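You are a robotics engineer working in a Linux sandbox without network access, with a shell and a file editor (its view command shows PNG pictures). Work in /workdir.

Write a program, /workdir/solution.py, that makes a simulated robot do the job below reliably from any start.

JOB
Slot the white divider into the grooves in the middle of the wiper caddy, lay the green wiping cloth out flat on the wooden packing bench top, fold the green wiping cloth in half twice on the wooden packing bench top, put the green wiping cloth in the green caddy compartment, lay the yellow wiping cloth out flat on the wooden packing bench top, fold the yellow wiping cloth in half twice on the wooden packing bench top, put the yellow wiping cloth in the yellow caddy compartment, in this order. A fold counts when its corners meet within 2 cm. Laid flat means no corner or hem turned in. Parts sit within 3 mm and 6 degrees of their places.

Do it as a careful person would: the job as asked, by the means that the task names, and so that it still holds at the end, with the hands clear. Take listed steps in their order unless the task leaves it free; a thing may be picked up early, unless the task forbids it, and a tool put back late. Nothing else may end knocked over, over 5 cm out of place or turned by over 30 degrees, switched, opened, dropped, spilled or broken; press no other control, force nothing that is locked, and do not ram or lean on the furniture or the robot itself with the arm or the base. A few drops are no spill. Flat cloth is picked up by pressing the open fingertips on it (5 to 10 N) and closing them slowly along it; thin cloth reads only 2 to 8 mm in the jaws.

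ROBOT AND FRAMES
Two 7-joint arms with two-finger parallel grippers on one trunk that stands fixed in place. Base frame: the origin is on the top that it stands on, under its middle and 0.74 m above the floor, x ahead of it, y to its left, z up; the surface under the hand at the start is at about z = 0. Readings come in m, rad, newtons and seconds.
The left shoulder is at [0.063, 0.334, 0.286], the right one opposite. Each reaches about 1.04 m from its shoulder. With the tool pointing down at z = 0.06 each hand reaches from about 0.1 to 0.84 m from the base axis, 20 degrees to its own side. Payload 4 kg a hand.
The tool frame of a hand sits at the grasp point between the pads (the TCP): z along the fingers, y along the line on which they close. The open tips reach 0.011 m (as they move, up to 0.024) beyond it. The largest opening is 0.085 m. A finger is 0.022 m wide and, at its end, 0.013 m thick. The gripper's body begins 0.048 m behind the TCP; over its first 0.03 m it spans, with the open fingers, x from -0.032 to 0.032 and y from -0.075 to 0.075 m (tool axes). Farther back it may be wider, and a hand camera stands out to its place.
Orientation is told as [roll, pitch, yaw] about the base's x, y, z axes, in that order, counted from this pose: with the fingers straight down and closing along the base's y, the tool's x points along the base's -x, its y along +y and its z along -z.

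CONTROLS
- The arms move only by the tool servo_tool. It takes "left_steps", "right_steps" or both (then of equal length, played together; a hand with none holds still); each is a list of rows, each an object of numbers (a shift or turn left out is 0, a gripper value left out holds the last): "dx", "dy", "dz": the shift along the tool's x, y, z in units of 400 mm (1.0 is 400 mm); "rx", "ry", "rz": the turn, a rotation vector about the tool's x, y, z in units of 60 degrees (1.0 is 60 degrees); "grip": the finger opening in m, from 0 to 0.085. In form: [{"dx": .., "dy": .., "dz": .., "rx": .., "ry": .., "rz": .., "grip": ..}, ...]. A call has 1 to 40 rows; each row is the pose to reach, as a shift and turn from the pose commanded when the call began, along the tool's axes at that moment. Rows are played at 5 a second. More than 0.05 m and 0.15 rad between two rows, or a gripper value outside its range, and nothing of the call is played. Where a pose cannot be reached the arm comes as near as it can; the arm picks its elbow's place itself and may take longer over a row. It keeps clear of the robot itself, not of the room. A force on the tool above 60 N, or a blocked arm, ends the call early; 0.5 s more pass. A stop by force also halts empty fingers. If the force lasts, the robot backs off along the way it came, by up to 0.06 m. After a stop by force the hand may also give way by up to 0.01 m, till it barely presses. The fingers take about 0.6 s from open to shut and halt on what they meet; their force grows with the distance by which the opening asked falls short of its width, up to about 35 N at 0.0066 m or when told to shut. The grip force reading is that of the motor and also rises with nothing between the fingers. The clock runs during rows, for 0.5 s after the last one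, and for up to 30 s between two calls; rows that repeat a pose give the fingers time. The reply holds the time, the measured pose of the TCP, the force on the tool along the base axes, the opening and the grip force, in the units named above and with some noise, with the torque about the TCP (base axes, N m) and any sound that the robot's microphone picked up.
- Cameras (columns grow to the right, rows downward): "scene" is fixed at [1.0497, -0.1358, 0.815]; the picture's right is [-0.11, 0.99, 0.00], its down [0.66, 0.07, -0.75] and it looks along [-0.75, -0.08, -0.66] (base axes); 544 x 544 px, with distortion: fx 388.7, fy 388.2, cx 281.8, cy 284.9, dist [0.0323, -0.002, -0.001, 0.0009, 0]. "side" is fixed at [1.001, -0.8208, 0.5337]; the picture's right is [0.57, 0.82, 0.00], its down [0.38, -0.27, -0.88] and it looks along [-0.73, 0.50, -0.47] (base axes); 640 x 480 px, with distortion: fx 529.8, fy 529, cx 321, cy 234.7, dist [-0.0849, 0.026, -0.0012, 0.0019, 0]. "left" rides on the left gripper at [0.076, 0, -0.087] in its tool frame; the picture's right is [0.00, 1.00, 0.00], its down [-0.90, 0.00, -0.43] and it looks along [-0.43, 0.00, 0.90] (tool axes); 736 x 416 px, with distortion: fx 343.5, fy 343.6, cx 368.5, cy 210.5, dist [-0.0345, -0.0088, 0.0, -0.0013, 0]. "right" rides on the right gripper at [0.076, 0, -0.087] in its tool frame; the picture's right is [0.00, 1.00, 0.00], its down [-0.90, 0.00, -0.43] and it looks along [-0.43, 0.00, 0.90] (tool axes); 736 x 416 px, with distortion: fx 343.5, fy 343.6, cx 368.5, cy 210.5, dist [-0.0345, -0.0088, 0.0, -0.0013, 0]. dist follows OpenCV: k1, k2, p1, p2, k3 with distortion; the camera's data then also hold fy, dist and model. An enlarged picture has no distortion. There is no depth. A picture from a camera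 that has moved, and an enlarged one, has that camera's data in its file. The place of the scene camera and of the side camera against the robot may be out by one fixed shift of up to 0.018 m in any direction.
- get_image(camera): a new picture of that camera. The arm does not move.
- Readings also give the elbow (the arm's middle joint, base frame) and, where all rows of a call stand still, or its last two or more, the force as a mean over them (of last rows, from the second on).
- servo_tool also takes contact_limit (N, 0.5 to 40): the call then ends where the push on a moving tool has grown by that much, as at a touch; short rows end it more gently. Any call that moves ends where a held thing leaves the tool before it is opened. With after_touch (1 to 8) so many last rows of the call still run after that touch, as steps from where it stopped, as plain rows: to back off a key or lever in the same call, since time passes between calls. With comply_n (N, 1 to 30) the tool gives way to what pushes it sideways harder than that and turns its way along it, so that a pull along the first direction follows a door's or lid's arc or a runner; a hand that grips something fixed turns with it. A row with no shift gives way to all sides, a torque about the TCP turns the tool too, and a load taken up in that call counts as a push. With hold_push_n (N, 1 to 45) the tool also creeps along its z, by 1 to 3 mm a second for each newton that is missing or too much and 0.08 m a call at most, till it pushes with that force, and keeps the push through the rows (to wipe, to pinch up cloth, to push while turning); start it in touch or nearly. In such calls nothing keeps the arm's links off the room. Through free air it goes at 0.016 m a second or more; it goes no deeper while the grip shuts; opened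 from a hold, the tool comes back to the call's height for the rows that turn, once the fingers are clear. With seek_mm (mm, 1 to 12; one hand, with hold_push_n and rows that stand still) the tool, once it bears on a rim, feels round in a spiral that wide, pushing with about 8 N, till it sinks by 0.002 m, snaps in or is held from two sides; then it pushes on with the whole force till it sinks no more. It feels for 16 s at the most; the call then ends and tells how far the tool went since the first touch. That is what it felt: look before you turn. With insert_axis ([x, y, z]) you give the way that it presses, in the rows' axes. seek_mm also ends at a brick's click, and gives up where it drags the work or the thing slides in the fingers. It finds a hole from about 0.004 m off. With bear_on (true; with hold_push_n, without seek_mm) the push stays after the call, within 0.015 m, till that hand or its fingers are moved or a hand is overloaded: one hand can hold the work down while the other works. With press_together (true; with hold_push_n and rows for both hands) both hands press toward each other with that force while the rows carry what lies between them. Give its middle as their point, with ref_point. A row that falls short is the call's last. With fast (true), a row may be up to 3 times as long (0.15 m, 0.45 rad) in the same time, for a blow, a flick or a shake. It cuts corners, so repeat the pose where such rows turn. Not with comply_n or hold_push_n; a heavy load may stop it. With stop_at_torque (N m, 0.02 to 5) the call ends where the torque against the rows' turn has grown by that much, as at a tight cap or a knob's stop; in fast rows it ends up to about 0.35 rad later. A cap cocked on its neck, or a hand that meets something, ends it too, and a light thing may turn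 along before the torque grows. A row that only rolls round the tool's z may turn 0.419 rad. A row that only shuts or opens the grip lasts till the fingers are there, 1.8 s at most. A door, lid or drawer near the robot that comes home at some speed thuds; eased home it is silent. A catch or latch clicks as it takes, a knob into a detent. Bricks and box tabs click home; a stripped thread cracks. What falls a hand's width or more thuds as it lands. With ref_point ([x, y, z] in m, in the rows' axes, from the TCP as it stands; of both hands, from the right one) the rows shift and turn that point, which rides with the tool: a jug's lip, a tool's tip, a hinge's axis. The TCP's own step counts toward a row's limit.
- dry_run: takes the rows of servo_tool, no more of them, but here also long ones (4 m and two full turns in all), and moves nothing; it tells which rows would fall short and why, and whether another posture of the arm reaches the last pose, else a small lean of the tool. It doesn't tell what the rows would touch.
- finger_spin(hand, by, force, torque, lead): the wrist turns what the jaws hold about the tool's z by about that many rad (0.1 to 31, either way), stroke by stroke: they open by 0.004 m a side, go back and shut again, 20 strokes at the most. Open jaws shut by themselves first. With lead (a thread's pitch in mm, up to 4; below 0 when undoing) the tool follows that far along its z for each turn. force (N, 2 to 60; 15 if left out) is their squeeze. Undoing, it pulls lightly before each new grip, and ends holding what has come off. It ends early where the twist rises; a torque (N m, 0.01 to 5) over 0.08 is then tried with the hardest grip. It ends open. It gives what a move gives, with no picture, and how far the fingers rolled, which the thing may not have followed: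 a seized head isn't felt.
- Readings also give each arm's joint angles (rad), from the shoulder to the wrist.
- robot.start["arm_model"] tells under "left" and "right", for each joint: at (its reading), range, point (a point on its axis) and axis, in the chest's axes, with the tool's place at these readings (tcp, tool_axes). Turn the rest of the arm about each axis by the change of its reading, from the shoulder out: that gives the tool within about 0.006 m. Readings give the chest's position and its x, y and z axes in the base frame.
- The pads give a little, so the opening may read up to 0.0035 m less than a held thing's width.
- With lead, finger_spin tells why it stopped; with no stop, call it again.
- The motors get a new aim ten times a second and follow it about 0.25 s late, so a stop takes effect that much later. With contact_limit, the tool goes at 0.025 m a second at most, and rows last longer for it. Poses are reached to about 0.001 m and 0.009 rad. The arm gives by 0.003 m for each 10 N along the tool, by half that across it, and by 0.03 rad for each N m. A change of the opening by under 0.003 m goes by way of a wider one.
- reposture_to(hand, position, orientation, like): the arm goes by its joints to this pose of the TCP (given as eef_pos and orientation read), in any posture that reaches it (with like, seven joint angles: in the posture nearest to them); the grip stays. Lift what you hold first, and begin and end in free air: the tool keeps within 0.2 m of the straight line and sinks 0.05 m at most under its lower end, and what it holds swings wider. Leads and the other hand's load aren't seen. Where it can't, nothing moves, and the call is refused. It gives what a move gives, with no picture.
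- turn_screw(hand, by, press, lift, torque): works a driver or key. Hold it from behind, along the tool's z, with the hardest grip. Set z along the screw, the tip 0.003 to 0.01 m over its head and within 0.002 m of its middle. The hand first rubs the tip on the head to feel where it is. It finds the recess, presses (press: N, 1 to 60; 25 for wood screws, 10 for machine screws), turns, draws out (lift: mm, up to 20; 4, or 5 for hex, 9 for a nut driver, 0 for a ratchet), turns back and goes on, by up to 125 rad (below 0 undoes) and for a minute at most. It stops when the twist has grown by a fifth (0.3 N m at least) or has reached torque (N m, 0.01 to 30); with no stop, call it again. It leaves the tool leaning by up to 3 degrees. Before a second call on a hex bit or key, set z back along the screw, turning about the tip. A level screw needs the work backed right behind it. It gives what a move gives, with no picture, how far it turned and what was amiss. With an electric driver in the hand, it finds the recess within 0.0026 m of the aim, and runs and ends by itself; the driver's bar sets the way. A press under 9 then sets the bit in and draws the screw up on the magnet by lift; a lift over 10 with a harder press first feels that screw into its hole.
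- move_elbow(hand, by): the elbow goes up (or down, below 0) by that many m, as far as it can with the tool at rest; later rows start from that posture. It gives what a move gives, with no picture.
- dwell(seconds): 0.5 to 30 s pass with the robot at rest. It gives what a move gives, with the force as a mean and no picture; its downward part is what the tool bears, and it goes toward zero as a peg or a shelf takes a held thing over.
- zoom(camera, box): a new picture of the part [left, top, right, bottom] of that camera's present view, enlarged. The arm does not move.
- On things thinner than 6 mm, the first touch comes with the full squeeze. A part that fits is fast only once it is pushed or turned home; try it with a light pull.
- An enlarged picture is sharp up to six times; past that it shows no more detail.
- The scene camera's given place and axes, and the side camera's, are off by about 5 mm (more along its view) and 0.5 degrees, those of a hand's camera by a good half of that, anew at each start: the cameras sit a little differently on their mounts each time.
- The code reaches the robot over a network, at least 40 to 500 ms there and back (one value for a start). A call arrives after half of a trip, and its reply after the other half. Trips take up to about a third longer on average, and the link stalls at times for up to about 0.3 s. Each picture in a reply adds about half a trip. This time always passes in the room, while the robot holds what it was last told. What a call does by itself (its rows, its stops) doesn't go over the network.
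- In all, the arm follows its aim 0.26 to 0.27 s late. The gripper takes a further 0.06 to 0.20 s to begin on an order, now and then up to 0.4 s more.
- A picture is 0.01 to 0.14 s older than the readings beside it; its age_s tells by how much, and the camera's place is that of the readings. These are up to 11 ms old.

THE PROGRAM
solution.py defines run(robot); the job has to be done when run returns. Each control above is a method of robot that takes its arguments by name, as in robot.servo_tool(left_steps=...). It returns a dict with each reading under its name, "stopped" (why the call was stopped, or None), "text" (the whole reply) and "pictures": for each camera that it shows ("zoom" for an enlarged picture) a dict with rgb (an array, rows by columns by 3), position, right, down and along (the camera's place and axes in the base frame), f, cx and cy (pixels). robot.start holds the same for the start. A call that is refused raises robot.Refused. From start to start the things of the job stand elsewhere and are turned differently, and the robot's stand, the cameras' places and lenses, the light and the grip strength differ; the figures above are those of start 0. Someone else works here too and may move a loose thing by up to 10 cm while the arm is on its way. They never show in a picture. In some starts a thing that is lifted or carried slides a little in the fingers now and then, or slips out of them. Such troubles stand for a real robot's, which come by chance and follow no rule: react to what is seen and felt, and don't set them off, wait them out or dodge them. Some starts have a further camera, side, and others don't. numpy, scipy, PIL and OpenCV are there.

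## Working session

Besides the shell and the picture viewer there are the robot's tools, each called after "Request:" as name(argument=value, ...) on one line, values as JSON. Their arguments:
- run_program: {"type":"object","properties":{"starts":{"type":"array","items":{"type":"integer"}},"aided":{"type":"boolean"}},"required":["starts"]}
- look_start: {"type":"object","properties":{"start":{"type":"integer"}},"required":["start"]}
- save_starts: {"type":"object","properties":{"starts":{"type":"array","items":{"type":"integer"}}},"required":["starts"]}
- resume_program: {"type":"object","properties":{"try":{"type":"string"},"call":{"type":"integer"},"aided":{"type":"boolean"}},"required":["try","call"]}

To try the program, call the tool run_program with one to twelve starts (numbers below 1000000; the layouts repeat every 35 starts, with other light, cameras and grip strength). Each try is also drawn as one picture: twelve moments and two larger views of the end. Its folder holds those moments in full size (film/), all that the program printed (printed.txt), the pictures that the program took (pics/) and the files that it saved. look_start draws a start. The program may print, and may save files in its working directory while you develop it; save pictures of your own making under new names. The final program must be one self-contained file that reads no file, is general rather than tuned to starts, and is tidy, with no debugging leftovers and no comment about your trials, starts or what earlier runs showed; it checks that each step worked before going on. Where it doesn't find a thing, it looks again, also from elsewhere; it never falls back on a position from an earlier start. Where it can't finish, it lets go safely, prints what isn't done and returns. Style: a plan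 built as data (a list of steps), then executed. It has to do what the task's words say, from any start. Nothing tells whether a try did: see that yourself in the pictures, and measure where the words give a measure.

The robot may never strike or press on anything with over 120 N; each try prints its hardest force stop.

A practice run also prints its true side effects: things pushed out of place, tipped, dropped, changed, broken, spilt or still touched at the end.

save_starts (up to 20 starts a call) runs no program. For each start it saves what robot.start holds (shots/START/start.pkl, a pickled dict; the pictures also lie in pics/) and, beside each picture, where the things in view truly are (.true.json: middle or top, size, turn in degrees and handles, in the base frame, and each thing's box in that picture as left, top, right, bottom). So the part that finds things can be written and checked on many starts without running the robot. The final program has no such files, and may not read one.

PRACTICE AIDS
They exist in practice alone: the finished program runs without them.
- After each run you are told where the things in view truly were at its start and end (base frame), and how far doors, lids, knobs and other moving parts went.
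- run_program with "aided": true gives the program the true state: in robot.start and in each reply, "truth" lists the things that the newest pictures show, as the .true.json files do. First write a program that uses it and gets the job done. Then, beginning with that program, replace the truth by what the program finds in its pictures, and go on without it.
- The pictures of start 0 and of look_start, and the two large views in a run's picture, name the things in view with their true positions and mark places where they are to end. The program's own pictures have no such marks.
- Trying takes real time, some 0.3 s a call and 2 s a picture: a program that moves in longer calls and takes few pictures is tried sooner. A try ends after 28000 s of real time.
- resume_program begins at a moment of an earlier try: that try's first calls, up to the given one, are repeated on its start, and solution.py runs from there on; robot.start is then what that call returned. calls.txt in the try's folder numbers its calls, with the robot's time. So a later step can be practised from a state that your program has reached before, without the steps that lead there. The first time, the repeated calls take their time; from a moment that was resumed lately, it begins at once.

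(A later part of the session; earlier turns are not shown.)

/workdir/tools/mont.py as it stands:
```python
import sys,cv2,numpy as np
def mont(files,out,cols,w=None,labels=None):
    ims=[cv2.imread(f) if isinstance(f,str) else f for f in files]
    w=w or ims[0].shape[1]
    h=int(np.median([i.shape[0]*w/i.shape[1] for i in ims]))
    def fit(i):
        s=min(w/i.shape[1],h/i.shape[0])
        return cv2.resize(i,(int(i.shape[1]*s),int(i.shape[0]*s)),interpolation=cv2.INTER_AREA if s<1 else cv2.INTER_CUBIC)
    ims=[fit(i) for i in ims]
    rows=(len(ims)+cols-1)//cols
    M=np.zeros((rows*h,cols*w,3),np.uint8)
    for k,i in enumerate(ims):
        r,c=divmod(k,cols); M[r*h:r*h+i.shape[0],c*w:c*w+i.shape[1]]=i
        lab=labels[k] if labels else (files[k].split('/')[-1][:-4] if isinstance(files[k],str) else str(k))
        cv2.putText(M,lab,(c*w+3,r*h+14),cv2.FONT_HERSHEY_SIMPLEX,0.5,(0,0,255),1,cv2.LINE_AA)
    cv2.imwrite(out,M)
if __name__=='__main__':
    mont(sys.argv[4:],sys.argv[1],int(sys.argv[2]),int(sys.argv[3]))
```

Request:
run_program(starts=[295,296,297,298,299,300,301,302,304,305,306,309], aided=false)

```text
start 295: the program ran to its end; ended at 1193 s after 450 calls; force stops 0; side effects: none; picture: runs/115_start295/film.png
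truly, at the start (base frame, m): white divider middle [0.375, 0.127, 0.018], turned 124.0 degrees; green wiping cloth middle [0.399, -0.692, 0.015]; wooden packing bench top top [0.17, -0.225, 0.0], turned -90.0 degrees; green caddy compartment top [0.44, -0.085, 0.004], turned 90.0 degrees; yellow wiping cloth middle [0.152, -0.669, 0.019]; yellow caddy compartment top [0.25, -0.085, 0.004], turned 90.0 degrees; wiper caddy middle [0.345, -0.085, 0.02], turned 90.0 degrees
truly, at the end (base frame, m): white divider middle [0.346, -0.083, 0.022], turned 90.0 degrees; green wiping cloth middle [0.442, -0.086, 0.008]; wooden packing bench top top [0.17, -0.225, 0.0], turned -90.0 degrees; green caddy compartment top [0.44, -0.083, 0.004], turned 90.0 degrees; yellow wiping cloth middle [0.447, 0.221, 0.004]; yellow caddy compartment top [0.25, -0.083, 0.004], turned 90.0 degrees; wiper caddy middle [0.345, -0.083, 0.02], turned 90.0 degrees; loose chain link middle [0.403, 0.23, -0.193], turned 87.0 degrees; white crossbar middle [0.402, 0.045, -0.199], turned 90.0 degrees; short black tube middle [0.261, 0.53, 0.063], turned 90.0 degrees; white crossbar middle [0.402, -0.007, -0.199], turned 86.0 degrees; white crossbar middle [0.402, -0.059, -0.199], turned 93.0 degrees; white crossbar middle [0.402, -0.111, -0.199], turned 90.0 degrees; short silver tube middle [0.203, 0.53, 0.063], turned 90.0 degrees
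truly, parts that move: filler tool head slides from 0 (shut) to 40 (open) mm: 0 at the start, 0 to 0 on the way, 0 at the end; filler carriage slides from 0 (shut) to 407 (open) mm: 0 at the start, 0 to 0 on the way, 0 at the end
Could not fold the green cloth in half again: the corners do not meet.
Could not put the yellow cloth in its compartment: the cloth could not be taken at the bench's edge.
EXC SystemError('dev time limit')

start 296: the program ran to its end; ended at 1229 s after 435 calls; force stops 0; side effects: none; picture: runs/115_start296/film.png
truly, at the start (base frame, m): white divider middle [0.407, 0.084, 0.018], turned -9.0 degrees; green wiping cloth middle [0.381, -0.725, 0.02]; wooden packing bench top top [0.17, -0.225, 0.0], turned -90.0 degrees; green caddy compartment top [0.44, -0.085, 0.004], turned 90.0 degrees; yellow wiping cloth middle [0.134, -0.643, 0.021]; yellow caddy compartment top [0.25, -0.085, 0.004], turned 90.0 degrees; wiper caddy middle [0.345, -0.085, 0.02], turned 90.0 degrees
truly, at the end (base frame, m): white divider middle [0.345, -0.086, 0.022], turned -90.0 degrees; green wiping cloth middle [0.438, -0.079, 0.009]; wooden packing bench top top [0.17, -0.225, 0.0], turned -90.0 degrees; green caddy compartment top [0.44, -0.085, 0.004], turned 90.0 degrees; yellow wiping cloth middle [0.385, 0.173, 0.002]; yellow caddy compartment top [0.25, -0.085, 0.004], turned 90.0 degrees; wiper caddy middle [0.345, -0.085, 0.02], turned 90.0 degrees; short black tube middle [0.261, 0.53, 0.063], turned 90.0 degrees; short silver tube middle [0.203, 0.53, 0.063], turned 90.0 degrees; short black tube middle [0.145, 0.53, 0.063], turned 90.0 degrees; short black tube middle [0.087, 0.53, 0.063], turned 90.0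 degrees; loose chain link middle [0.305, 0.23, -0.193], turned -94.0 degrees; loose chain link middle [0.403, 0.23, -0.193], turned 87.0 degrees; white crossbar middle [0.402, 0.045, -0.199], turned 90.0 degrees; short black tube middle [0.029, 0.53, 0.063], turned 90.0 degrees; white crossbar middle [0.402, -0.007, -0.199], turned 86.0 degrees
truly, parts that move: filler tool head slides from 0 (shut) to 40 (open) mm: 0 at the start, 0 to 0 on the way, 0 at the end; filler carriage slides from 0 (shut) to 407 (open) mm: 0 at the start, 0 to 0 on the way, 0 at the end
Could not fold the yellow cloth in half: stopped in row 4 (left hand): the held thing left the tool; the commanded pose is now the measured one.
Could not put the yellow cloth in its compartment: the cloth could not be taken at the bench's edge.
EXC SystemError('dev time limit')

start 297: the program ran to its end; ended at 990 s after 369 calls; force stops 0; side effects: none; picture: runs/115_start297/film.png
truly, at the start (base frame, m): white divider middle [0.326, 0.141, 0.018], turned -82.0 degrees; green wiping cloth middle [0.382, -0.607, 0.021]; wooden packing bench top top [0.17, -0.225, 0.0], turned -90.0 degrees; green caddy compartment top [0.44, -0.085, 0.004], turned 90.0 degrees; yellow wiping cloth middle [0.112, -0.649, 0.02]; yellow caddy compartment top [0.25, -0.085, 0.004], turned 90.0 degrees; wiper caddy middle [0.345, -0.085, 0.02], turned 90.0 degrees
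truly, at the end (base frame, m): white divider middle [0.344, -0.086, 0.022], turned -90.0 degrees; green wiping cloth middle [0.44, -0.081, 0.008]; wooden packing bench top top [0.17, -0.225, 0.0], turned -90.0 degrees; green caddy compartment top [0.439, -0.086, 0.004], turned 90.0 degrees; yellow wiping cloth middle [0.249, -0.086, 0.008]; yellow caddy compartment top [0.249, -0.085, 0.004], turned 90.0 degrees; wiper caddy middle [0.344, -0.085, 0.02], turned 90.0 degrees; short black tube middle [0.261, 0.53, 0.063], turned 90.0 degrees; filler tool head middle [0.139, 0.65, 0.249], slid to 0.0 (shut 0.0, open 0.04); short silver tube middle [0.203, 0.53, 0.063], turned 90.0 degrees
truly, parts that move: filler tool head slides from 0 (shut) to 40 (open) mm: 0 at the start, 0 to 0 on the way, 0 at the end; filler carriage slides from 0 (shut) to 407 (open) mm: 0 at the start, 0 to 0 on the way, 0 at the end
Could not fold the green cloth in half: the corners do not meet.
Could not fold the green cloth in half: the corners do not meet.

start 298: the program ran to its end; ended at 1306 s after 450 calls; force stops 0; side effects: none; picture: runs/115_start298/film.png
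truly, at the start (base frame, m): white divider middle [0.424, 0.117, 0.018], turned 138.0 degrees; green wiping cloth middle [0.4, -0.706, 0.016]; wooden packing bench top top [0.17, -0.225, 0.0], turned -90.0 degrees; green caddy compartment top [0.44, -0.085, 0.004], turned 90.0 degrees; yellow wiping cloth middle [0.15, -0.683, 0.021]; yellow caddy compartment top [0.25, -0.085, 0.004], turned 90.0 degrees; wiper caddy middle [0.345, -0.085, 0.02], turned 90.0 degrees
truly, at the end (base frame, m): white divider middle [0.345, -0.085, 0.022], turned 90.0 degrees; green wiping cloth middle [0.437, -0.092, 0.008]; wooden packing bench top top [0.17, -0.225, 0.0], turned -90.0 degrees; green caddy compartment top [0.44, -0.085, 0.004], turned 90.0 degrees; yellow wiping cloth middle [0.332, 0.168, 0.012]; yellow caddy compartment top [0.25, -0.085, 0.004], turned 90.0 degrees; wiper caddy middle [0.345, -0.085, 0.02], turned 90.0 degrees; short black tube middle [0.261, 0.53, 0.063], turned 90.0 degrees; short silver tube middle [0.203, 0.53, 0.063], turned 90.0 degrees; short black tube middle [0.145, 0.53, 0.063], turned 90.0 degrees; short black tube middle [0.087, 0.53, 0.063], turned 90.0 degrees; short black tube middle [0.029, 0.53, 0.063], turned 90.0 degrees; chain kit board middle [0.31, -0.085, -0.215], turned 90.0 degrees; filler tool head middle [0.139, 0.65, 0.249], slid to 0.0 (shut 0.0, open 0.04)
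truly, parts that move: filler tool head slides from 0 (shut) to 40 (open) mm: 0 at the start, 0 to 0 on the way, 0 at the end; filler carriage slides from 0 (shut) to 407 (open) mm: 0 at the start, 0 to 0 on the way, 0 at the end
Could not fold the green cloth in half: the corners do not meet.
Could not fold the green cloth in half again: the corners do not meet.
Could not put the green cloth in its compartment: the corners do not meet.
EXC SystemError('dev time limit')

start 299: the program ran to its end; ended at 678 s after 261 calls; force stops 0; side effects: none; picture: runs/115_start299/film.png
truly, at the start (base frame, m): white divider middle [0.322, 0.088, 0.018], turned 159.0 degrees; green wiping cloth middle [0.405, -0.592, 0.018]; wooden packing bench top top [0.17, -0.225, 0.0], turned -90.0 degrees; green caddy compartment top [0.44, -0.085, 0.004], turned 90.0 degrees; yellow wiping cloth middle [0.147, -0.674, 0.021]; yellow caddy compartment top [0.25, -0.085, 0.004], turned 90.0 degrees; wiper caddy middle [0.345, -0.085, 0.02], turned 90.0 degrees
truly, at the end (base frame, m): white divider middle [0.345, -0.084, 0.022], turned 90.0 degrees; green wiping cloth middle [0.44, -0.081, 0.008]; wooden packing bench top top [0.17, -0.225, 0.0], turned -90.0 degrees; green caddy compartment top [0.44, -0.084, 0.004], turned 90.0 degrees; yellow wiping cloth middle [0.251, -0.079, 0.008]; yellow caddy compartment top [0.25, -0.084, 0.004], turned 90.0 degrees; wiper caddy middle [0.345, -0.084, 0.02], turned 90.0 degrees; short black tube middle [0.261, 0.53, 0.063], turned 90.0 degrees; filler tool head middle [0.139, 0.65, 0.249], slid to 0.0 (shut 0.0, open 0.04); short silver tube middle [0.203, 0.53, 0.063], turned 90.0 degrees
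truly, parts that move: filler tool head slides from 0 (shut) to 40 (open) mm: 0 at the start, 0 to 0 on the way, 0 at the end; filler carriage slides from 0 (shut) to 407 (open) mm: 0 at the start, 0 to 0 on the way, 0 at the end

start 300: the program ran to its end; ended at 1257 s after 441 calls; force stops 0; side effects: none; picture: runs/115_start300/film.png
truly, at the start (base frame, m): white divider middle [0.348, 0.13, 0.018], turned -144.0 degrees; green wiping cloth middle [0.452, -0.626, 0.019]; wooden packing bench top top [0.17, -0.225, 0.0], turned -90.0 degrees; green caddy compartment top [0.44, -0.085, 0.004], turned 90.0 degrees; yellow wiping cloth middle [0.12, -0.629, 0.023]; yellow caddy compartment top [0.25, -0.085, 0.004], turned 90.0 degrees; wiper caddy middle [0.345, -0.085, 0.02], turned 90.0 degrees
truly, at the end (base frame, m): white divider middle [0.344, -0.087, 0.022], turned 90.0 degrees; green wiping cloth middle [0.44, -0.082, 0.008]; wooden packing bench top top [0.17, -0.225, 0.0], turned -90.0 degrees; green caddy compartment top [0.439, -0.086, 0.004], turned 90.0 degrees; yellow wiping cloth middle [0.376, 0.208, 0.005]; yellow caddy compartment top [0.249, -0.087, 0.004], turned 90.0 degrees; wiper caddy middle [0.344, -0.086, 0.02], turned 90.0 degrees; short black tube middle [0.261, 0.53, 0.063], turned 90.0 degrees; loose chain link middle [0.305, 0.23, -0.193], turned -94.0 degrees; loose chain link middle [0.403, 0.23, -0.193], turned 87.0 degrees; white crossbar middle [0.402, 0.045, -0.199], turned 90.0 degrees; white crossbar middle [0.402, -0.007, -0.199], turned 86.0 degrees
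Could not fold the green cloth in half again: the corners do not meet.
EXC SystemError('dev time limit')

start 301: the program ran to its end; ended at 764 s after 280 calls; force stops 0; side effects: none; picture: runs/115_start301/film.png
truly, at the start (base frame, m): white divider middle [0.456, 0.146, 0.018], turned 110.0 degrees; green wiping cloth middle [0.385, -0.74, 0.02]; wooden packing bench top top [0.17, -0.225, 0.0], turned -90.0 degrees; green caddy compartment top [0.44, -0.085, 0.004], turned 90.0 degrees; yellow wiping cloth middle [0.159, -0.701, 0.02]; yellow caddy compartment top [0.25, -0.085, 0.004], turned 90.0 degrees; wiper caddy middle [0.345, -0.085, 0.02], turned 90.0 degrees
truly, at the end (base frame, m): white divider middle [0.344, -0.085, 0.022], turned 90.0 degrees; green wiping cloth middle [0.438, -0.079, 0.008]; wooden packing bench top top [0.17, -0.225, 0.0], turned -90.0 degrees; green caddy compartment top [0.439, -0.084, 0.004], turned 90.0 degrees; yellow wiping cloth middle [0.253, -0.08, 0.008]; yellow caddy compartment top [0.249, -0.084, 0.004], turned 90.0 degrees; wiper caddy middle [0.344, -0.084, 0.02], turned 90.0 degrees; short black tube middle [0.261, 0.53, 0.063], turned 90.0 degrees; filler tool head middle [0.139, 0.65, 0.249], slid to 0.0 (shut 0.0, open 0.04); short silver tube middle [0.203, 0.53, 0.063], turned 90.0 degrees
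truly, parts that move: filler tool head slides from 0 (shut) to 40 (open) mm: 0 at the start, 0 to 0 on the way, 0 at the end; filler carriage slides from 0 (shut) to 407 (open) mm: 0 at the start, 0 to 0 on the way, 0 at the end

start 302: the program ran to its end; ended at 1215 s after 438 calls; force stops 0; side effects: none; picture: runs/115_start302/film.png
truly, at the start (base frame, m): white divider middle [0.375, 0.152, 0.018], turned 128.0 degrees; green wiping cloth middle [0.401, -0.713, 0.013]; wooden packing bench top top [0.17, -0.225, 0.0], turned -90.0 degrees; green caddy compartment top [0.44, -0.085, 0.004], turned 90.0 degrees; yellow wiping cloth middle [0.142, -0.653, 0.022]; yellow caddy compartment top [0.25, -0.085, 0.004], turned 90.0 degrees; wiper caddy middle [0.345, -0.085, 0.02], turned 90.0 degrees
truly, at the end (base frame, m): white divider middle [0.346, -0.085, 0.022], turned 90.0 degrees; green wiping cloth middle [0.396, 0.172, 0.002]; wooden packing bench top top [0.17, -0.225, 0.0], turned -90.0 degrees; green caddy compartment top [0.44, -0.084, 0.004], turned 90.0 degrees; yellow wiping cloth middle [0.142, -0.653, 0.022]; yellow caddy compartment top [0.25, -0.084, 0.004], turned 90.0 degrees; wiper caddy middle [0.345, -0.084, 0.02], turned 90.0 degrees; chain kit board middle [0.31, -0.085, -0.215], turned 90.0 degrees
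truly, parts that move: filler tool head slides from 0 (shut) to 40 (open) mm: 0 at the start, 0 to 0 on the way, 0 at the end; filler carriage slides from 0 (shut) to 407 (open) mm: 0 at the start, 0 to 0 on the way, 0 at the end
Could not fold the green cloth in half again: the corners do not meet.
Could not put the green cloth in its compartment: the cloth could not be taken at the bench's edge.
EXC SystemError('dev time limit')

start 304: the program ran to its end; ended at 1344 s after 505 calls; force stops 0; side effects: none; picture: runs/115_start304/film.png
truly, at the start (base frame, m): white divider middle [0.305, 0.122, 0.018], turned -54.0 degrees; green wiping cloth middle [0.405, -0.738, 0.02]; wooden packing bench top top [0.17, -0.225, 0.0], turned -90.0 degrees; green caddy compartment top [0.44, -0.085, 0.004], turned 90.0 degrees; yellow wiping cloth middle [0.11, -0.688, 0.021]; yellow caddy compartment top [0.25, -0.085, 0.004], turned 90.0 degrees; wiper caddy middle [0.345, -0.085, 0.02], turned 90.0 degrees
truly, at the end (base frame, m): white divider middle [0.344, -0.086, 0.022], turned -90.0 degrees; green wiping cloth middle [0.438, -0.079, 0.008]; wooden packing bench top top [0.17, -0.225, 0.0], turned -90.0 degrees; green caddy compartment top [0.439, -0.085, 0.004], turned 90.0 degrees; yellow wiping cloth middle [0.376, 0.178, 0.008]; yellow caddy compartment top [0.249, -0.085, 0.004], turned 90.0 degrees; wiper caddy middle [0.344, -0.085, 0.02], turned 90.0 degrees; short black tube middle [0.261, 0.53, 0.063], turned 90.0 degrees; short silver tube middle [0.203, 0.53, 0.063], turned 90.0 degrees; short black tube middle [0.145, 0.53, 0.063], turned 90.0 degrees; loose chain link middle [0.305, 0.23, -0.193], turned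 -94.0 degrees; short black tube middle [0.087, 0.53, 0.063], turned 90.0 degrees; loose chain link middle [0.403, 0.23, -0.193], turned 87.0 degrees; white crossbar middle [0.402, 0.045, -0.199], turned 90.0 degrees; white crossbar middle [0.402, -0.007, -0.199], turned 86.0 degrees; short black tube middle [0.029, 0.53, 0.063], turned 90.0 degrees
truly, parts that move: filler tool head slides from 0 (shut) to 40 (open) mm: 0 at the start, 0 to 0 on the way, 0 at the end; filler carriage slides from 0 (shut) to 407 (open) mm: 0 at the start, 0 to 0 on the way, 0 at the end
Could not fold the green cloth in half: the corners do not meet.
Could not put the yellow cloth in its compartment: the cloth could not be taken at the bench's edge.
Could not put the yellow cloth in its compartment: the cloth could not be taken at the bench's edge.
EXC SystemError('dev time limit')

start 305: the program ran to its end; ended at 1406 s after 537 calls; force stops 0; side effects: none; picture: runs/115_start305/film.png
truly, at the start (base frame, m): white divider middle [0.439, 0.137, 0.018], turned -176.0 degrees; green wiping cloth middle [0.428, -0.734, 0.019]; wooden packing bench top top [0.17, -0.225, 0.0], turned -90.0 degrees; green caddy compartment top [0.44, -0.085, 0.004], turned 90.0 degrees; yellow wiping cloth middle [0.191, -0.668, 0.021]; yellow caddy compartment top [0.25, -0.085, 0.004], turned 90.0 degrees; wiper caddy middle [0.345, -0.085, 0.02], turned 90.0 degrees
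truly, at the end (base frame, m): white divider middle [0.347, -0.083, 0.022], turned 90.0 degrees; green wiping cloth middle [0.443, -0.094, 0.009]; wooden packing bench top top [0.17, -0.225, 0.0], turned -90.0 degrees; green caddy compartment top [0.442, -0.083, 0.004], turned 90.0 degrees; yellow wiping cloth middle [0.36, 0.162, 0.008]; yellow caddy compartment top [0.252, -0.082, 0.004], turned 90.0 degrees; wiper caddy middle [0.347, -0.082, 0.02], turned 90.0 degrees; short silver tube middle [0.203, 0.53, 0.063], turned 90.0 degrees; short black tube middle [0.145, 0.53, 0.063], turned 90.0 degrees; short black tube middle [0.087, 0.53, 0.063], turned 90.0 degrees; loose chain link middle [0.403, 0.23, -0.193], turned 87.0 degrees; white crossbar middle [0.402, 0.045, -0.199], turned 90.0 degrees; white crossbar middle [0.402, -0.007, -0.199], turned 86.0 degrees; short black tube middle [0.029, 0.53, 0.063], turned 90.0 degrees; white crossbar middle [0.402, -0.059, -0.199], turned 93.0 degrees; chain kit board middle [0.31, -0.085, -0.215], turned 90.0 degrees
truly, parts that move: filler tool head slides from 0 (shut) to 40 (open) mm: 0 at the start, 0 to 0 on the way, 0 at the end; filler carriage slides from 0 (shut) to 407 (open) mm: 0 at the start, 0 to 0 on the way, 0 at the end
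Could not slot the divider into the caddy: the divider did not go down in its grooves.
Could not put the yellow cloth in its compartment: the cloth could not be taken at the bench's edge.
EXC SystemError('dev time limit')

start 306: the program ran to its end; ended at 1320 s after 429 calls; force stops 0; side effects: none; picture: runs/115_start306/film.png
truly, at the start (base frame, m): white divider middle [0.38, 0.517, 0.018], turned -23.0 degrees; green wiping cloth middle [0.423, -0.207, 0.016]; wooden packing bench top top [0.17, 0.175, 0.0], turned -90.0 degrees; green caddy compartment top [0.44, 0.315, 0.004], turned 90.0 degrees; yellow wiping cloth middle [0.174, -0.205, 0.019]; yellow caddy compartment top [0.25, 0.315, 0.004], turned 90.0 degrees; wiper caddy middle [0.345, 0.315, 0.02], turned 90.0 degrees
truly, at the end (base frame, m): white divider middle [0.346, 0.316, 0.022], turned -90.0 degrees; green wiping cloth middle [0.439, 0.312, 0.008]; wooden packing bench top top [0.17, 0.175, 0.0], turned -90.0 degrees; green caddy compartment top [0.44, 0.316, 0.004], turned 90.0 degrees; yellow wiping cloth middle [0.402, 0.044, 0.002]; yellow caddy compartment top [0.25, 0.316, 0.004], turned 90.0 degrees; wiper caddy middle [0.345, 0.316, 0.02], turned 90.0 degrees; white crossbar middle [0.402, 0.185, -0.199], turned 93.0 degrees; white crossbar middle [0.402, 0.237, -0.199], turned 86.0 degrees; loose chain link middle [0.403, 0.0, -0.193], turned 94.0 degrees; white crossbar middle [0.402, 0.289, -0.199], turned 90.0 degrees; chain kit board middle [0.31, 0.315, -0.215], turned 90.0 degrees; white crossbar middle [0.402, 0.341, -0.199], turned 93.0 degrees; white crossbar middle [0.402, 0.393, -0.199], turned 86.0 degrees
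Could not put the yellow cloth in its compartment: the cloth could not be taken at the bench's edge.
EXC SystemError('dev time limit')

start 309: the program ran to its end; ended at 711 s after 261 calls; force stops 0; side effects: none; picture: runs/115_start309/film.png
truly, at the start (base frame, m): white divider middle [0.339, 0.484, 0.018], turned -28.0 degrees; green wiping cloth middle [0.388, -0.301, 0.021]; wooden packing bench top top [0.17, 0.175, 0.0], turned -90.0 degrees; green caddy compartment top [0.44, 0.315, 0.004], turned 90.0 degrees; yellow wiping cloth middle [0.142, -0.207, 0.019]; yellow caddy compartment top [0.25, 0.315, 0.004], turned 90.0 degrees; wiper caddy middle [0.345, 0.315, 0.02], turned 90.0 degrees
truly, at the end (base frame, m): white divider middle [0.344, 0.315, 0.022], turned -90.0 degrees; green wiping cloth middle [0.437, 0.314, 0.008]; wooden packing bench top top [0.17, 0.175, 0.0], turned -90.0 degrees; green caddy compartment top [0.439, 0.316, 0.004], turned 90.0 degrees; yellow wiping cloth middle [0.243, 0.312, 0.008]; yellow caddy compartment top [0.249, 0.316, 0.004], turned 90.0 degrees; wiper caddy middle [0.344, 0.316, 0.02], turned 90.0 degrees
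```

```bash
cd /workdir; for d in runs/115_start*; do echo == $d; grep -E "STEP lay|FAILED|FOLD|scooped|inside|STOW|FLAT" $d/log.txt | cut -c1-140; done | head -330
```

```text
== runs/115_start295
[73] STEP lay the green cloth out flat
[208] FLAT
[239] FOLD 1 extra [0.004, 0.0] overhang 0.002 gap 0.008 top 0.0 misfit [0.005, 0.003] relief 0.07
[258] scooped 0.0027 22.2 [0.5, -0.3, 0.0] lean 0.54
[267] FOLD 2 extra [0.004, 0.003] overhang 0.007 gap 0.02 top 0.01 misfit [0.008, 0.009] relief 0.231
[267] FAILED the corners do not meet
[276] STEP lay the green cloth out flat
[470] FLAT
[501] FOLD 1 extra [0.004, 0.002] overhang 0.003 gap 0.0 top 0.0 misfit [0.005, 0.005] relief 0.101
[522] scooped 0.0033 10.5 [0.0, 0.0, 2.4] lean 0.54
[531] FOLD 2 extra [0.004, 0.001] overhang 0.006 gap 0.006 top 0.011 misfit [0.004, 0.005] relief 0.276
[570] scooped 0.0039 22.6 [-3.1, 0.5, 7.9] lean 0.54
[579] inside 0.0033 23.2 [-0.7, -0.9, 5.4]
[586] FOLD 2 extra [0.004, 0.007] overhang 0.011 gap 0.016 top 0.015 misfit [0.007, 0.006] relief 0.401
[586] STOW off [0.001, -0.005] [0.071, 0.079]
[586] STEP lay the yellow cloth out flat
[761] FLAT
[790] FOLD 1 extra [0.002, 0.003] overhang 0.004 gap 0.0 top 0.0 misfit [0.004, 0.005] relief 0.117
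[808] scooped 0.0035 22.7 [-1.7, 0.2, 7.2] lean 0.54
[818] FOLD 2 extra [0.003, 0.003] overhang 0.003 gap 0.0 top 0.0 misfit [0.006, 0.007] relief 0.115
[856] scooped 0.0031 22.8 [-1.6, -0.1, 3.5] lean 0.54
[881] scooped 0.0031 23.2 [-1.4, -0.7, 4.4] lean 0.54
[906] scooped 0.0031 22.8 [-1.6, 0.2, 6.2] lean 0.54
[914] FAILED the cloth could not be taken at the bench's edge
[919] STEP lay the yellow cloth out flat
== runs/115_start296
[73] STEP lay the green cloth out flat
[318] FLAT
[350] FOLD 1 extra [0.005, 0.002] overhang 0.007 gap 0.011 top 0.004 misfit [0.006, 0.007] relief 0.08
[370] scooped 0.0026 23.1 [-0.7, 0.3, 2.3] lean 0.54
[381] FOLD 2 extra [0.005, 0.001] overhang 0.006 gap 0.008 top 0.007 misfit [0.003, 0.003] relief 0.11
[423] scooped 0.0034 22.7 [-1.6, 0.0, 3.4] lean 0.54
[433] inside 0.0034 22.6 [1.0, 0.3, -0.3]
[440] FOLD 2 extra [0.006, 0.003] overhang 0.008 gap 0.0 top 0.003 misfit [0.002, 0.003] relief 0.1
[440] STOW off [-0.002, 0.002] [0.076, 0.073]
[440] STEP lay the yellow cloth out flat
[612] FLAT
[631] FAILED stopped in row 4 (left hand): the held thing left the tool; the commanded pose is now the measured one
[640] STEP lay the yellow cloth out flat
[937] FLAT
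[966] FOLD 1 extra [0.002, 0.002] overhang 0.002 gap 0.003 top 0.0 misfit [0.005, 0.007] relief 0.104
[989] scooped 0.0149 21.0 [0.0, 0.3, 2.4] lean 0.54
[1016] scooped 0.0029 23.4 [-1.3, -0.5, 5.0] lean 0.54
[1027] FOLD 2 extra [0.004, 0.003] overhang 0.005 gap 0.01 top 0.004 misfit [0.003, 0.004] relief 0.102
[1066] scooped 0.0032 22.7 [-1.5, -0.6, 3.7] lean 0.54
[1095] scooped 0.0033 22.8 [-0.8, 0.3, 6.3] lean 0.54
[1123] scooped 0.0032 22.4 [-1.9, -1.2, 6.6] lean 0.54
[1131] FAILED the cloth could not be taken at the bench's edge
[1137] STEP lay the yellow cloth out flat
== runs/115_start297
[68] STEP lay the green cloth out flat
[166] FLAT
[191] FOLD 1 extra [0.005, 0.001] overhang 0.007 gap 0.017 top 0.006 misfit [0.007, 0.008] relief 0.086
[191] FAILED the corners do not meet
[202] STEP lay the green cloth out flat
[388] FLAT
[415] FOLD 1 extra [0.007, 0.001] overhang 0.006 gap 0.019 top 0.0 misfit [0.004, 0.004] relief 0.084
[415] FAILED the corners do not meet
[426] STEP lay the green cloth out flat
[599] FLAT
[626] FOLD 1 extra [0.003, 0.001] overhang 0.001 gap 0.0 top 0.0 misfit [0.005, 0.006] relief 0.087
[645] scooped 0.0027 39.0 [-0.6, -0.7, 0.6] lean 0.54
[655] FOLD 2 extra [0.001, 0.001] overhang 0.0 gap 0.008 top 0.013 misfit [0.004, 0.005] relief 0.252
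[697] scooped 0.0035 14.3 [-1.4, 0.3, 4.6] lean 0.54
[707] inside 0.0031 14.0 [0.1, -0.1, 0.0]
[715] FOLD 2 extra [0.0, 0.0] overhang 0.001 gap 0.014 top 0.01 misfit [0.006, 0.007] relief 0.297
[715] STOW off [-0.0, 0.001] [0.071, 0.073]
[715] STEP lay the yellow cloth out flat
[852] FLAT
[878] FOLD 1 extra [0.005, 0.002] overhang 0.006 gap 0.009 top 0.006 misfit [0.006, 0.008] relief 0.19
[898] scooped 0.0028 17.1 [0.1, 0.3, 0.7] lean 0.54
[909] FOLD 2 extra [0.006, 0.003] overhang 0.009 gap 0.01 top 0.011 misfit [0.005, 0.005] relief 0.091
[948] scooped 0.0029 38.5 [0.0, 0.3, 4.4] lean 0.54
[974] scooped 0.0034 39.0 [-0.3, -0.3, 4.7] lean 0.54
[984] inside 0.0034 38.5 [-0.3, 0.0, 6.3]
[990] FOLD 2 extra [0.003, -0.001] overhang 0.004 gap 0.01 top 0.007 misfit [0.003, 0.004] relief 0.144
[990] STOW off [-0.001, -0.004] [0.075, 0.076]
== runs/115_start298
[75] STEP lay the green cloth out flat
[206] FLAT
[241] FOLD 1 extra [0.004, 0.001] overhang 0.001 gap 0.018 top 0.0 misfit [0.01, 0.011] relief 0.179
[241] FAILED the corners do not meet
[249] STEP lay the green cloth out flat
[480] FLAT
[515] FOLD 1 extra [0.003, 0.001] overhang 0.003 gap 0.0 top 0.0 misfit [0.004, 0.005] relief 0.085
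[536] scooped 0.0037 28.7 [-1.0, -0.1, 7.1] lean 0.54
[547] FOLD 2 extra [0.005, -0.0] overhang 0.007 gap 0.004 top 0.027 misfit [0.004, 0.005] relief 0.429
[547] FAILED the corners do not meet
[558] STEP lay the green cloth out flat
[736] FLAT
[768] FOLD 1 extra [0.005, 0.001] overhang 0.004 gap 0.0 top 0.0 misfit [0.004, 0.006] relief 0.071
[789] scooped 0.0033 28.6 [-1.1, 0.5, 5.1] lean 0.54
[800] FOLD 2 extra [0.005, 0.0] overhang 0.008 gap 0.007 top 0.016 misfit [0.004, 0.005] relief 0.271
[844] scooped 0.0036 12.8 [-0.1, -1.1, 2.8] lean 0.54
[855] inside 0.0033 28.5 [0.6, -0.4, 1.0]
[862] FOLD 2 extra [0.002, 0.001] overhang 0.002 gap 0.018 top 0.012 misfit [0.004, 0.004] relief 0.319
[862] FAILED the corners do not meet
[868] STEP lay the green cloth out flat
[1092] FLAT
[1120] FOLD 1 extra [0.003, 0.0] overhang 0.0 gap 0.01 top 0.0 misfit [0.007, 0.008] relief 0.114
[1142] scooped 0.0032 29.2 [-1.3, -0.8, 5.1] lean 0.54
[1153] FOLD 2 extra [0.004, -0.0] overhang 0.006 gap 0.004 top 0.008 misfit [0.007, 0.01] relief 0.194
[1196] scooped 0.0034 28.7 [-1.0, -0.4, 2.2] lean 0.54
[1206] inside 0.0034 29.2 [-0.6, -0.9, 3.9]
[1213] FOLD 2 extra [0.004, 0.001] overhang 0.006 gap 0.014 top 0.005 misfit [0.004, 0.005] relief 0.119
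[1213] STOW off [-0.003, -0.007] [0.076, 0.08]
[1213] STEP lay the yellow cloth out flat
== runs/115_start299
[68] STEP lay the green cloth out flat
[198] FLAT
[228] FOLD 1 extra [0.003, 0.003] overhang 0.004 gap 0.005 top 0.0 misfit [0.006, 0.007] relief 0.091
[247] scooped 0.0034 20.8 [-1.6, 0.3, 3.9] lean 0.54
[257] FOLD 2 extra [0.003, 0.0] overhang 0.004 gap 0.0 top 0.008 misfit [0.004, 0.005] relief 0.196
[295] scooped 0.0032 20.8 [-0.6, 0.2, 2.3] lean 0.54
[310] scooped 0.0031 20.5 [0.0, -1.0, 3.1] lean 0.54
[336] scooped 0.0035 20.9 [-0.4, -0.7, 3.2] lean 0.54
[345] inside 0.0035 20.5 [0.0, -1.0, 0.3]
[351] FOLD 2 extra [0.003, 0.001] overhang 0.004 gap 0.011 top 0.008 misfit [0.004, 0.004] relief 0.214
[351] STOW off [-0.004, 0.001] [0.076, 0.072]
[351] STEP lay the yellow cloth out flat
[510] FLAT
[541] FOLD 1 extra [0.006, 0.002] overhang 0.005 gap 0.01 top 0.003 misfit [0.005, 0.006] relief 0.216
[561] scooped 0.0027 21.2 [-0.6, 0.1, 1.2] lean 0.54
[571] FOLD 2 extra [0.002, 0.0] overhang 0.002 gap 0.0 top 0.006 misfit [0.003, 0.005] relief 0.142
[608] scooped 0.0033 21.1 [-0.9, 0.1, 3.4] lean 0.54
[635] scooped 0.0031 20.9 [-0.6, 0.1, 1.7] lean 0.54
[661] scooped 0.0034 20.7 [-1.0, -0.3, 4.2] lean 0.54
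[671] inside 0.0034 20.5 [-1.1, -0.9, 0.0]
[678] FOLD 2 extra [0.001, -0.0] overhang 0.001 gap 0.007 top 0.005 misfit [0.003, 0.004] relief 0.087
[678] STOW off [-0.003, 0.003] [0.075, 0.075]
== runs/115_start300
[68] STEP lay the green cloth out flat
[251] FLAT
[278] FOLD 1 extra [0.003, 0.001] overhang 0.004 gap 0.008 top 0.0 misfit [0.004, 0.005] relief 0.049
[299] scooped 0.0038 26.5 [-1.6, -0.3, 4.9] lean 0.54
[310] FOLD 2 extra [0.005, 0.0] overhang 0.007 gap 0.012 top 0.02 misfit [0.007, 0.01] relief 0.314
[310] FAILED the corners do not meet
[319] STEP lay the green cloth out flat
[738] FLAT
[770] FOLD 1 extra [0.004, 0.0] overhang 0.003 gap 0.0 top 0.0 misfit [0.005, 0.002] relief 0.051
[791] scooped 0.0036 27.3 [-0.1, -0.1, 3.7] lean 0.54
[802] FOLD 2 extra [0.004, -0.0] overhang 0.006 gap 0.008 top 0.009 misfit [0.003, 0.004] relief 0.177
[842] scooped 0.0031 26.7 [-0.8, 0.1, 2.7] lean 0.54
[870] scooped 0.0034 27.0 [0.3, 0.1, 2.2] lean 0.54
[881] inside 0.0034 26.3 [-0.5, 0.3, 0.0]
[890] FOLD 2 extra [0.007, 0.003] overhang 0.014 gap 0.014 top 0.01 misfit [0.004, 0.005] relief 0.35
[890] STOW off [-0.003, 0.002] [0.075, 0.073]
[890] STEP lay the yellow cloth out flat
[1197] FLAT
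[1224] FOLD 1 extra [0.001, 0.0] overhang 0.0 gap 0.0 top 0.0 misfit [0.004, 0.004] relief 0.057
[1247] scooped 0.0036 26.8 [-2.4, 0.2, 7.5] lean 0.54
== runs/115_start301
[69] STEP lay the green cloth out flat
[248] FLAT
[280] FOLD 1 extra [0.004, 0.003] overhang 0.005 gap 0.008 top 0.003 misfit [0.007, 0.009] relief 0.071
[301] scooped 0.0034 25.3 [-1.1, -0.7, 3.3] lean 0.54
[311] FOLD 2 extra [0.004, 0.003] overhang 0.005 gap 0.012 top 0.0 misfit [0.003, 0.003] relief 0.101
[349] scooped 0.0034 25.0 [-1.5, -1.0, 5.1] lean 0.54
[359] inside 0.0034 25.1 [0.6, -0.2, -0.9]
[366] FOLD 2 extra [0.006, 0.005] overhang 0.012 gap 0.015 top 0.005 misfit [0.003, 0.004] relief 0.053
[366] STOW off [-0.004, 0.004] [0.08, 0.08]
[366] STEP lay the yellow cloth out flat
[620] FLAT
[651] FOLD 1 extra [0.002, 0.003] overhang 0.003 gap 0.0 top 0.0 misfit [0.004, 0.004] relief 0.085
[671] scooped 0.0028 24.9 [-0.7, -0.3, -0.3] lean 0.54
[681] FOLD 2 extra [0.003, 0.002] overhang 0.004 gap 0.007 top 0.006 misfit [0.002, 0.004] relief 0.135
[721] scooped 0.003 25.0 [-1.5, -1.5, 3.5] lean 0.54
[747] scooped 0.0034 24.7 [-1.1, 0.3, 6.1] lean 0.54
[757] inside 0.0034 24.7 [1.5, 0.0, 0.4]
[764] FOLD 2 extra [0.003, 0.001] overhang 0.006 gap 0.01 top 0.006 misfit [0.002, 0.003] relief 0.128
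[764] STOW off [-0.0, 0.003] [0.073, 0.077]
== runs/115_start302
[74] STEP lay the green cloth out flat
[587] FLAT
[615] FOLD 1 extra [0.003, 0.001] overhang 0.006 gap 0.01 top 0.0 misfit [0.004, 0.005] relief 0.105
[635] scooped 0.0026 40.4 [-0.2, 0.1, 1.8] lean 0.54
[646] FOLD 2 extra [0.004, 0.005] overhang 0.006 gap 0.013 top 0.021 misfit [0.012, 0.016] relief 0.383
[646] FAILED the corners do not meet
[655] STEP lay the green cloth out flat
[798] FLAT
[824] FOLD 1 extra [0.004, -0.001] overhang 0.002 gap 0.0 top 0.0 misfit [0.005, 0.005] relief 0.079
[844] scooped 0.0027 26.9 [0.2, -0.3, 2.5] lean 0.54
[855] FOLD 2 extra [0.003, 0.003] overhang 0.005 gap 0.007 top 0.004 misfit [0.004, 0.005] relief 0.4
[894] scooped 0.0033 40.7 [-2.2, 0.8, 9.4] lean 0.54
[909] scooped 0.0032 40.4 [-1.7, 0.6, 6.7] lean 0.54
[938] scooped 0.0032 40.8 [-1.4, 0.5, 3.4] lean 0.54
[958] FAILED the cloth could not be taken at the bench's edge
[965] STEP lay the green cloth out flat
== runs/115_start304
[66] STEP lay the green cloth out flat
[464] FLAT
[494] FOLD 1 extra [0.004, 0.002] overhang 0.006 gap 0.019 top 0.003 misfit [0.01, 0.011] relief 0.154
[494] FAILED the corners do not meet
[503] STEP lay the green cloth out flat
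[671] FLAT
[699] FOLD 1 extra [0.003, 0.001] overhang 0.005 gap 0.011 top 0.0 misfit [0.004, 0.005] relief 0.202
[718] scooped 0.0032 29.5 [-0.7, -0.3, 3.7] lean 0.54
[728] FOLD 2 extra [0.004, 0.003] overhang 0.006 gap 0.005 top 0.014 misfit [0.003, 0.004] relief 0.332
[763] scooped 0.0036 29.9 [-1.3, 0.4, 4.5] lean 0.54
[772] inside 0.0036 29.6 [-0.6, 0.5, 0.7]
[779] FOLD 2 extra [0.003, 0.005] overhang 0.008 gap 0.015 top 0.012 misfit [0.005, 0.005] relief 0.396
[779] STOW off [-0.002, 0.006] [0.073, 0.079]
[779] STEP lay the yellow cloth out flat
[877] FLAT
[906] FOLD 1 extra [0.001, 0.001] overhang 0.0 gap 0.003 top 0.0 misfit [0.005, 0.004] relief 0.063
[926] scooped 0.0033 29.8 [-1.0, 0.2, 5.7] lean 0.54
[936] FOLD 2 extra [0.004, 0.002] overhang 0.006 gap 0.0 top 0.007 misfit [0.004, 0.004] relief 0.179
[970] scooped 0.0033 29.4 [-1.6, -0.6, 4.6] lean 0.54
[995] scooped 0.003 29.8 [-0.7, -0.8, 5.1] lean 0.54
[1021] scooped 0.0031 29.8 [-0.6, -0.7, 6.0] lean 0.54
[1028] FAILED the cloth could not be taken at the bench's edge
[1035] STEP lay the yellow cloth out flat
[1131] FLAT
[1158] FOLD 1 extra [0.004, 0.004] overhang 0.007 gap 0.011 top 0.0 misfit [0.007, 0.009] relief 0.072
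[1178] scooped 0.0035 30.1 [-0.4, 0.0, 5.8] lean 0.54
[1189] FOLD 2 extra [0.007, 0.006] overhang 0.012 gap 0.013 top 0.015 misfit [0.008, 0.009] relief 0.281
[1228] scooped 0.003 30.0 [-1.2, -0.4, 5.2] lean 0.54
[1253] scooped 0.003 20.3 [-1.4, -0.3, 6.3] lean 0.54
[1279] scooped 0.003 29.8 [-1.9, -0.5, 4.5] lean 0.54
[1286] FAILED the cloth could not be taken at the bench's edge
[1293] STEP lay the yellow cloth out flat
== runs/115_start305
[71] FAILED the divider did not go down in its grooves
[143] STEP lay the green cloth out flat
[708] FLAT
[734] FOLD 1 extra [0.011, 0.005] overhang 0.013 gap 0.0 top 0.0 misfit [0.007, 0.009] relief 0.167
[755] scooped 0.0032 10.2 [-0.8, -0.2, 3.4] lean 0.54
[765] FOLD 2 extra [0.008, 0.006] overhang 0.015 gap 0.0 top 0.014 misfit [0.005, 0.007] relief 0.401
[806] scooped 0.0049 26.5 [-1.4, -0.2, 5.5] lean 0.54
[816] inside 0.0028 26.6 [-0.3, 0.4, 2.3]
[823] FOLD 2 extra [0.007, 0.002] overhang 0.011 gap 0.01 top 0.016 misfit [0.005, 0.007] relief 0.493
[823] STOW off [-0.002, -0.015] [0.076, 0.086]
[823] STEP lay the yellow cloth out flat
[1204] FLAT
[1229] FOLD 1 extra [0.005, 0.002] overhang 0.004 gap 0.0 top 0.0 misfit [0.006, 0.005] relief 0.111
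[1250] scooped 0.0029 9.0 [0.0, 0.3, -0.3] lean 0.54
[1260] FOLD 2 extra [0.003, 0.002] overhang 0.004 gap 0.0 top 0.01 misfit [0.005, 0.006] relief 0.259
[1311] scooped 0.0033 15.9 [-1.2, -0.4, 3.6] lean 0.54
[1337] scooped 0.003 27.1 [-1.6, 0.2, 5.6] lean 0.54
[1355] FAILED the cloth could not be taken at the bench's edge
[1361] STEP lay the yellow cloth out flat
== runs/115_start306
[88] STEP lay the green cloth out flat
[241] FLAT
[275] FOLD 1 extra [0.004, 0.002] overhang 0.003 gap 0.008 top 0.003 misfit [0.013, 0.01] relief 0.265
[303] scooped 0.003 32.8 [-0.8, 0.9, 4.4] lean 0.53
[320] FOLD 2 extra [0.004, 0.005] overhang 0.007 gap 0.012 top 0.007 misfit [0.007, 0.009] relief 0.197
[374] scooped 0.0034 32.5 [-3.5, 0.2, 9.7] lean 0.54
[386] inside 0.0034 32.5 [0.0, -1.3, 0.3]
[390] FOLD 2 extra [0.007, 0.004] overhang 0.011 gap 0.0 top 0.006 misfit [0.006, 0.007] relief 0.14
[390] STOW off [0.002, -0.001] [0.077, 0.072]
[390] STEP lay the yellow cloth out flat
[737] FLAT
[773] FOLD 1 extra [0.008, 0.005] overhang 0.01 gap 0.008 top 0.0 misfit [0.003, 0.004] relief 0.085
[801] scooped 0.003 32.9 [0.3, -0.2, 3.3] lean 0.54
[818] FOLD 2 extra [0.008, 0.002] overhang 0.013 gap 0.0 top 0.0 misfit [0.004, 0.004] relief 0.192
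[871] scooped 0.0032 32.7 [-0.7, 0.5, 4.6] lean 0.54
[911] scooped 0.0029 33.1 [0.1, 0.5, 3.9] lean 0.54
[951] scooped 0.003 33.2 [-0.3, 0.5, 3.6] lean 0.54
[965] FAILED the cloth could not be taken at the bench's edge
[974] STEP lay the yellow cloth out flat
== runs/115_start309
[77] STEP lay the green cloth out flat
[214] FLAT
[243] FOLD 1 extra [0.004, 0.002] overhang 0.004 gap 0.009 top 0.0 misfit [0.004, 0.005] relief 0.102
[267] scooped 0.0036 23.3 [-1.2, 1.2, 4.8] lean 0.54
[282] FOLD 2 extra [0.006, 0.001] overhang 0.009 gap 0.007 top 0.013 misfit [0.004, 0.005] relief 0.402
[331] scooped 0.0033 23.5 [0.2, -0.5, 4.4] lean 0.54
[368] scooped 0.0035 9.7 [0.1, -1.1, 2.4] lean 0.54
[378] inside 0.0035 9.4 [-0.6, 0.3, -0.1]
[382] FOLD 2 extra [0.007, 0.002] overhang 0.011 gap 0.015 top 0.0 misfit [0.004, 0.005] relief 0.26
[382] STOW off [-0.001, 0.001] [0.073, 0.072]
[382] STEP lay the yellow cloth out flat
[544] FLAT
[573] FOLD 1 extra [0.003, 0.002] overhang 0.002 gap 0.004 top 0.0 misfit [0.004, 0.005] relief 0.112
[598] scooped 0.0031 23.9 [0.5, -0.5, 0.0] lean 0.54
[613] FOLD 2 extra [0.002, 0.002] overhang 0.002 gap 0.0 top 0.011 misfit [0.003, 0.004] relief 0.241
[661] scooped 0.0033 23.5 [-0.5, -0.2, 4.9] lean 0.54
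[696] scooped 0.0034 24.6 [-0.2, 0.7, 4.4] lean 0.54
[706] inside 0.0034 24.3 [-0.7, 0.2, 0.8]
[710] FOLD 2 extra [0.001, 0.001] overhang 0.002 gap 0.014 top 0.011 misfit [0.003, 0.004] relief 0.18
[710] STOW off [-0.004, -0.002] [0.079, 0.076]
```

```bash
cd /workdir; cat /tmp/t5.py; cat /tmp/t6.py; python3 /tmp/t6.py 115
```

```text
import sys,glob,re; sys.path.insert(0,'tools')
from mont import mont
F=[];L=[]
for d in sorted(glob.glob(f'runs/{sys.argv[1]}_start*')):
    log=open(d+'/log.txt').read().split('\n')
    for i,l in enumerate(log):
        if 'FAILED' in l and 'FOLD 2' in log[i-1]:
            n=int(log[i-2].split()[2]); s=d.split('start')[1]
            fs=sorted(glob.glob(d+'/v*.png'),key=lambda f:int(f.split('/v')[-1].split('_')[0]))
            num=lambda f:int(f.split('/v')[-1].split('_')[0])
            for f in fs:
                if num(f) in (n-2,n-1,n+1): F.append(f); L.append(s+':'+f.split('/')[-1][1:-4])
mont(F,'view/a.png',6,330,L)
import sys,glob,re
for d in sorted(glob.glob(f'runs/{sys.argv[1]}_start*')):
    on=False; out=''
    for l in open(d+'/log.txt'):
        m=re.match(r'\[(\d+)\] (.*)',l)
        if not m: continue
        t,x=int(m[1]),m[2]
        if x.startswith('STEP'):
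            if on: print(d[-3:],t-t0,out)
            on='lay the' in x; t0=t; out=''
        elif on:
            if x.startswith('look'): w=x.split(); out+=f' {w[1]}:{float(w[4])*100:.0f}'
            elif x.startswith('PICK'): out+='P'
            elif x.startswith('RELAY'): out+='R' if x.endswith('-1.0') else 'O'
            elif x.startswith('IRON'): out+='s' if ' 0.028 ' in x else 'c'
            elif x.startswith('TROUBLE'): out+='!'
    if on: print(d[-3:],'..',out)
295 135  1:39P 2:42R 3:83R 4:99
295 194  10:26R! 11:26O 12:22P 13:60O 14:83R 15:97
295 175  26:26P 27:49O 28:78R 29:81R 30:99
295 ..  51:25R 52:26O 53:46O 54:49R 55:49O 56:52R 57:56O
296 245  1:28P 2:32R 3:49O 4:61R 5:98R 6:98
296 172  17:25P 18:38R 19:63O 20:92c 21:94s 22:97
296 297  23:84R! 24:47R 25:50O 26:77R! 27:74R! 28:72R 29:74R 30:100c 31:102
296 ..  55:26R 56:84R
297 98  1:28P 2:47R 3:92s 4:98
297 186  6:51R 7:56R 8:61R 9:88s 10:92s 11:95s 12:99
297 173  14:51R 15:50O 16:53O 17:82R 18:96s 19:100
297 137  30:26P 31:47R 32:66O 33:98
298 131  1:36P 2:70R 3:101R 4:100
298 231  6:51R 7:52O 8:94R 9:100R 10:94R 11:101c 12:102
298 178  18:27R 19:50R 20:70R 21:97s 22:101c 23:101
298 224  34:27P 35:47O 36:77R! 37:69R! 38:72R! 39:77R 40:101
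298 ..  51:27P 52:37R
299 130  1:28P 2:36R 3:64O 4:99
299 159  23:28P 24:50R 25:64R 26:99c 27:100
300 183  1:34P! 2:34P 3:52O 4:71R 5:100
300 419  11:26R! 12:27R 13:28P 14:38R 15:45O 16:44O 17:72R! 18:71R 19:81R 20:98R 21:99
300 307  37:24P 38:40R 39:82R! 40:82R 41:87R! 42:81R 43:91R 44:98s 45:100
301 179  1:27P 2:60O 3:78R! 4:75R 5:95c 6:98
301 254  17:30P! 18:32P 19:43R 20:46O 21:72R 22:98R 23:102
302 513  1:43P 2:39R 3:32P 4:41O 5:54R! 6:54R 7:56O! 8:55O 9:43P 10:40R 11:47O 12:75R 13:94c 14:94s 15:97
302 143  21:26R 22:63R 23:80R 24:98
302 ..  45:26P 46:41R 47:61O 48:88R 49:98c 50:98c 51:96R 52:98c
304 398  1:29P 2:31R 3:53R! 4:53R 5:85R 6:90s 7:88c 8:91s 9:89c 10:90R 11:95R 12:95R 13:97s 14:99
304 168  16:51R! 17:34R 18:46O 19:92s 20:97c 21:98
304 98  32:25P 33:70O 34:101
304 96  55:25R 56:77O 57:97c 58:99
304 ..  79:26R
305 565  1:30P 2:52P! 3:52P 4:53R 5:77O 6:91c 7:93R! 8:89R 9:96s 10:98c 11:99c 12:99c 13:98R 14:92s 15:97s 16:98R 17:94R! 18:94R! 19:95R 20:98
305 381  31:25P! 32:28P! 33:31P 34:47R 35:45O! 36:46O 37:60R 38:90R 39:96R 40:98s 41:104
305 ..  61:27R
306 153  1:33R 2:52O 3:91R 4:100c 5:100
306 347  16:30P! 17:33P 18:30P 19:37R! 20:37R 21:59O 22:87R! 23:93s 24:97R 25:96c 26:98c 27:97
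306 ..  48:26R 49:27P 50:33P 51:36O 52:47R 53:59R 54:80R 55:73R
309 137  1:28P 2:36R 3:57O 4:97s 5:100
309 162  21:28P 22:56O 23:76R 24:78R 25:101
```

```bash
cd /workdir; cat > /tmp/t7.py <<'E'
import sys,glob,re; sys.path.insert(0,'tools')
from mont import mont
F=[];L=[];G=[];M=[]
num=lambda f:int(f.split('/v')[-1].split('_')[0])
for d in sorted(glob.glob('runs/115_start*')):
    log=open(d+'/log.txt').read().split('\n'); s=d.split('start')[1]
    fs=sorted(glob.glob(d+'/v*.png'),key=num)
    for i,l in enumerate(log):
        if 'FAILED' in l and 'FOLD' in log[i-1]:
            n=int(log[i-2].split()[2])
            want=(n-1,n) if 'FOLD 1' in log[i-1] else (n-2,n-1,n+1)
            for f in fs:
                if num(f) in want: F.append(f); L.append(s+':'+f.split('/')[-1][1:-4])
    sc=[l.split()[2] for l in log if 'scooped' in l]
    sh=[f for f in fs if 'shut' in f]
    if s in ('295','299','304','306'):
        for f,g in zip(sh,sc): G.append(f); M.append(s+':'+g)
mont(F,'view/a.png',6,330,L); mont(G[:32],'view/b.png',8,245,M[:32])
E
python3 /tmp/t7.py
```

```text
(no output)
```

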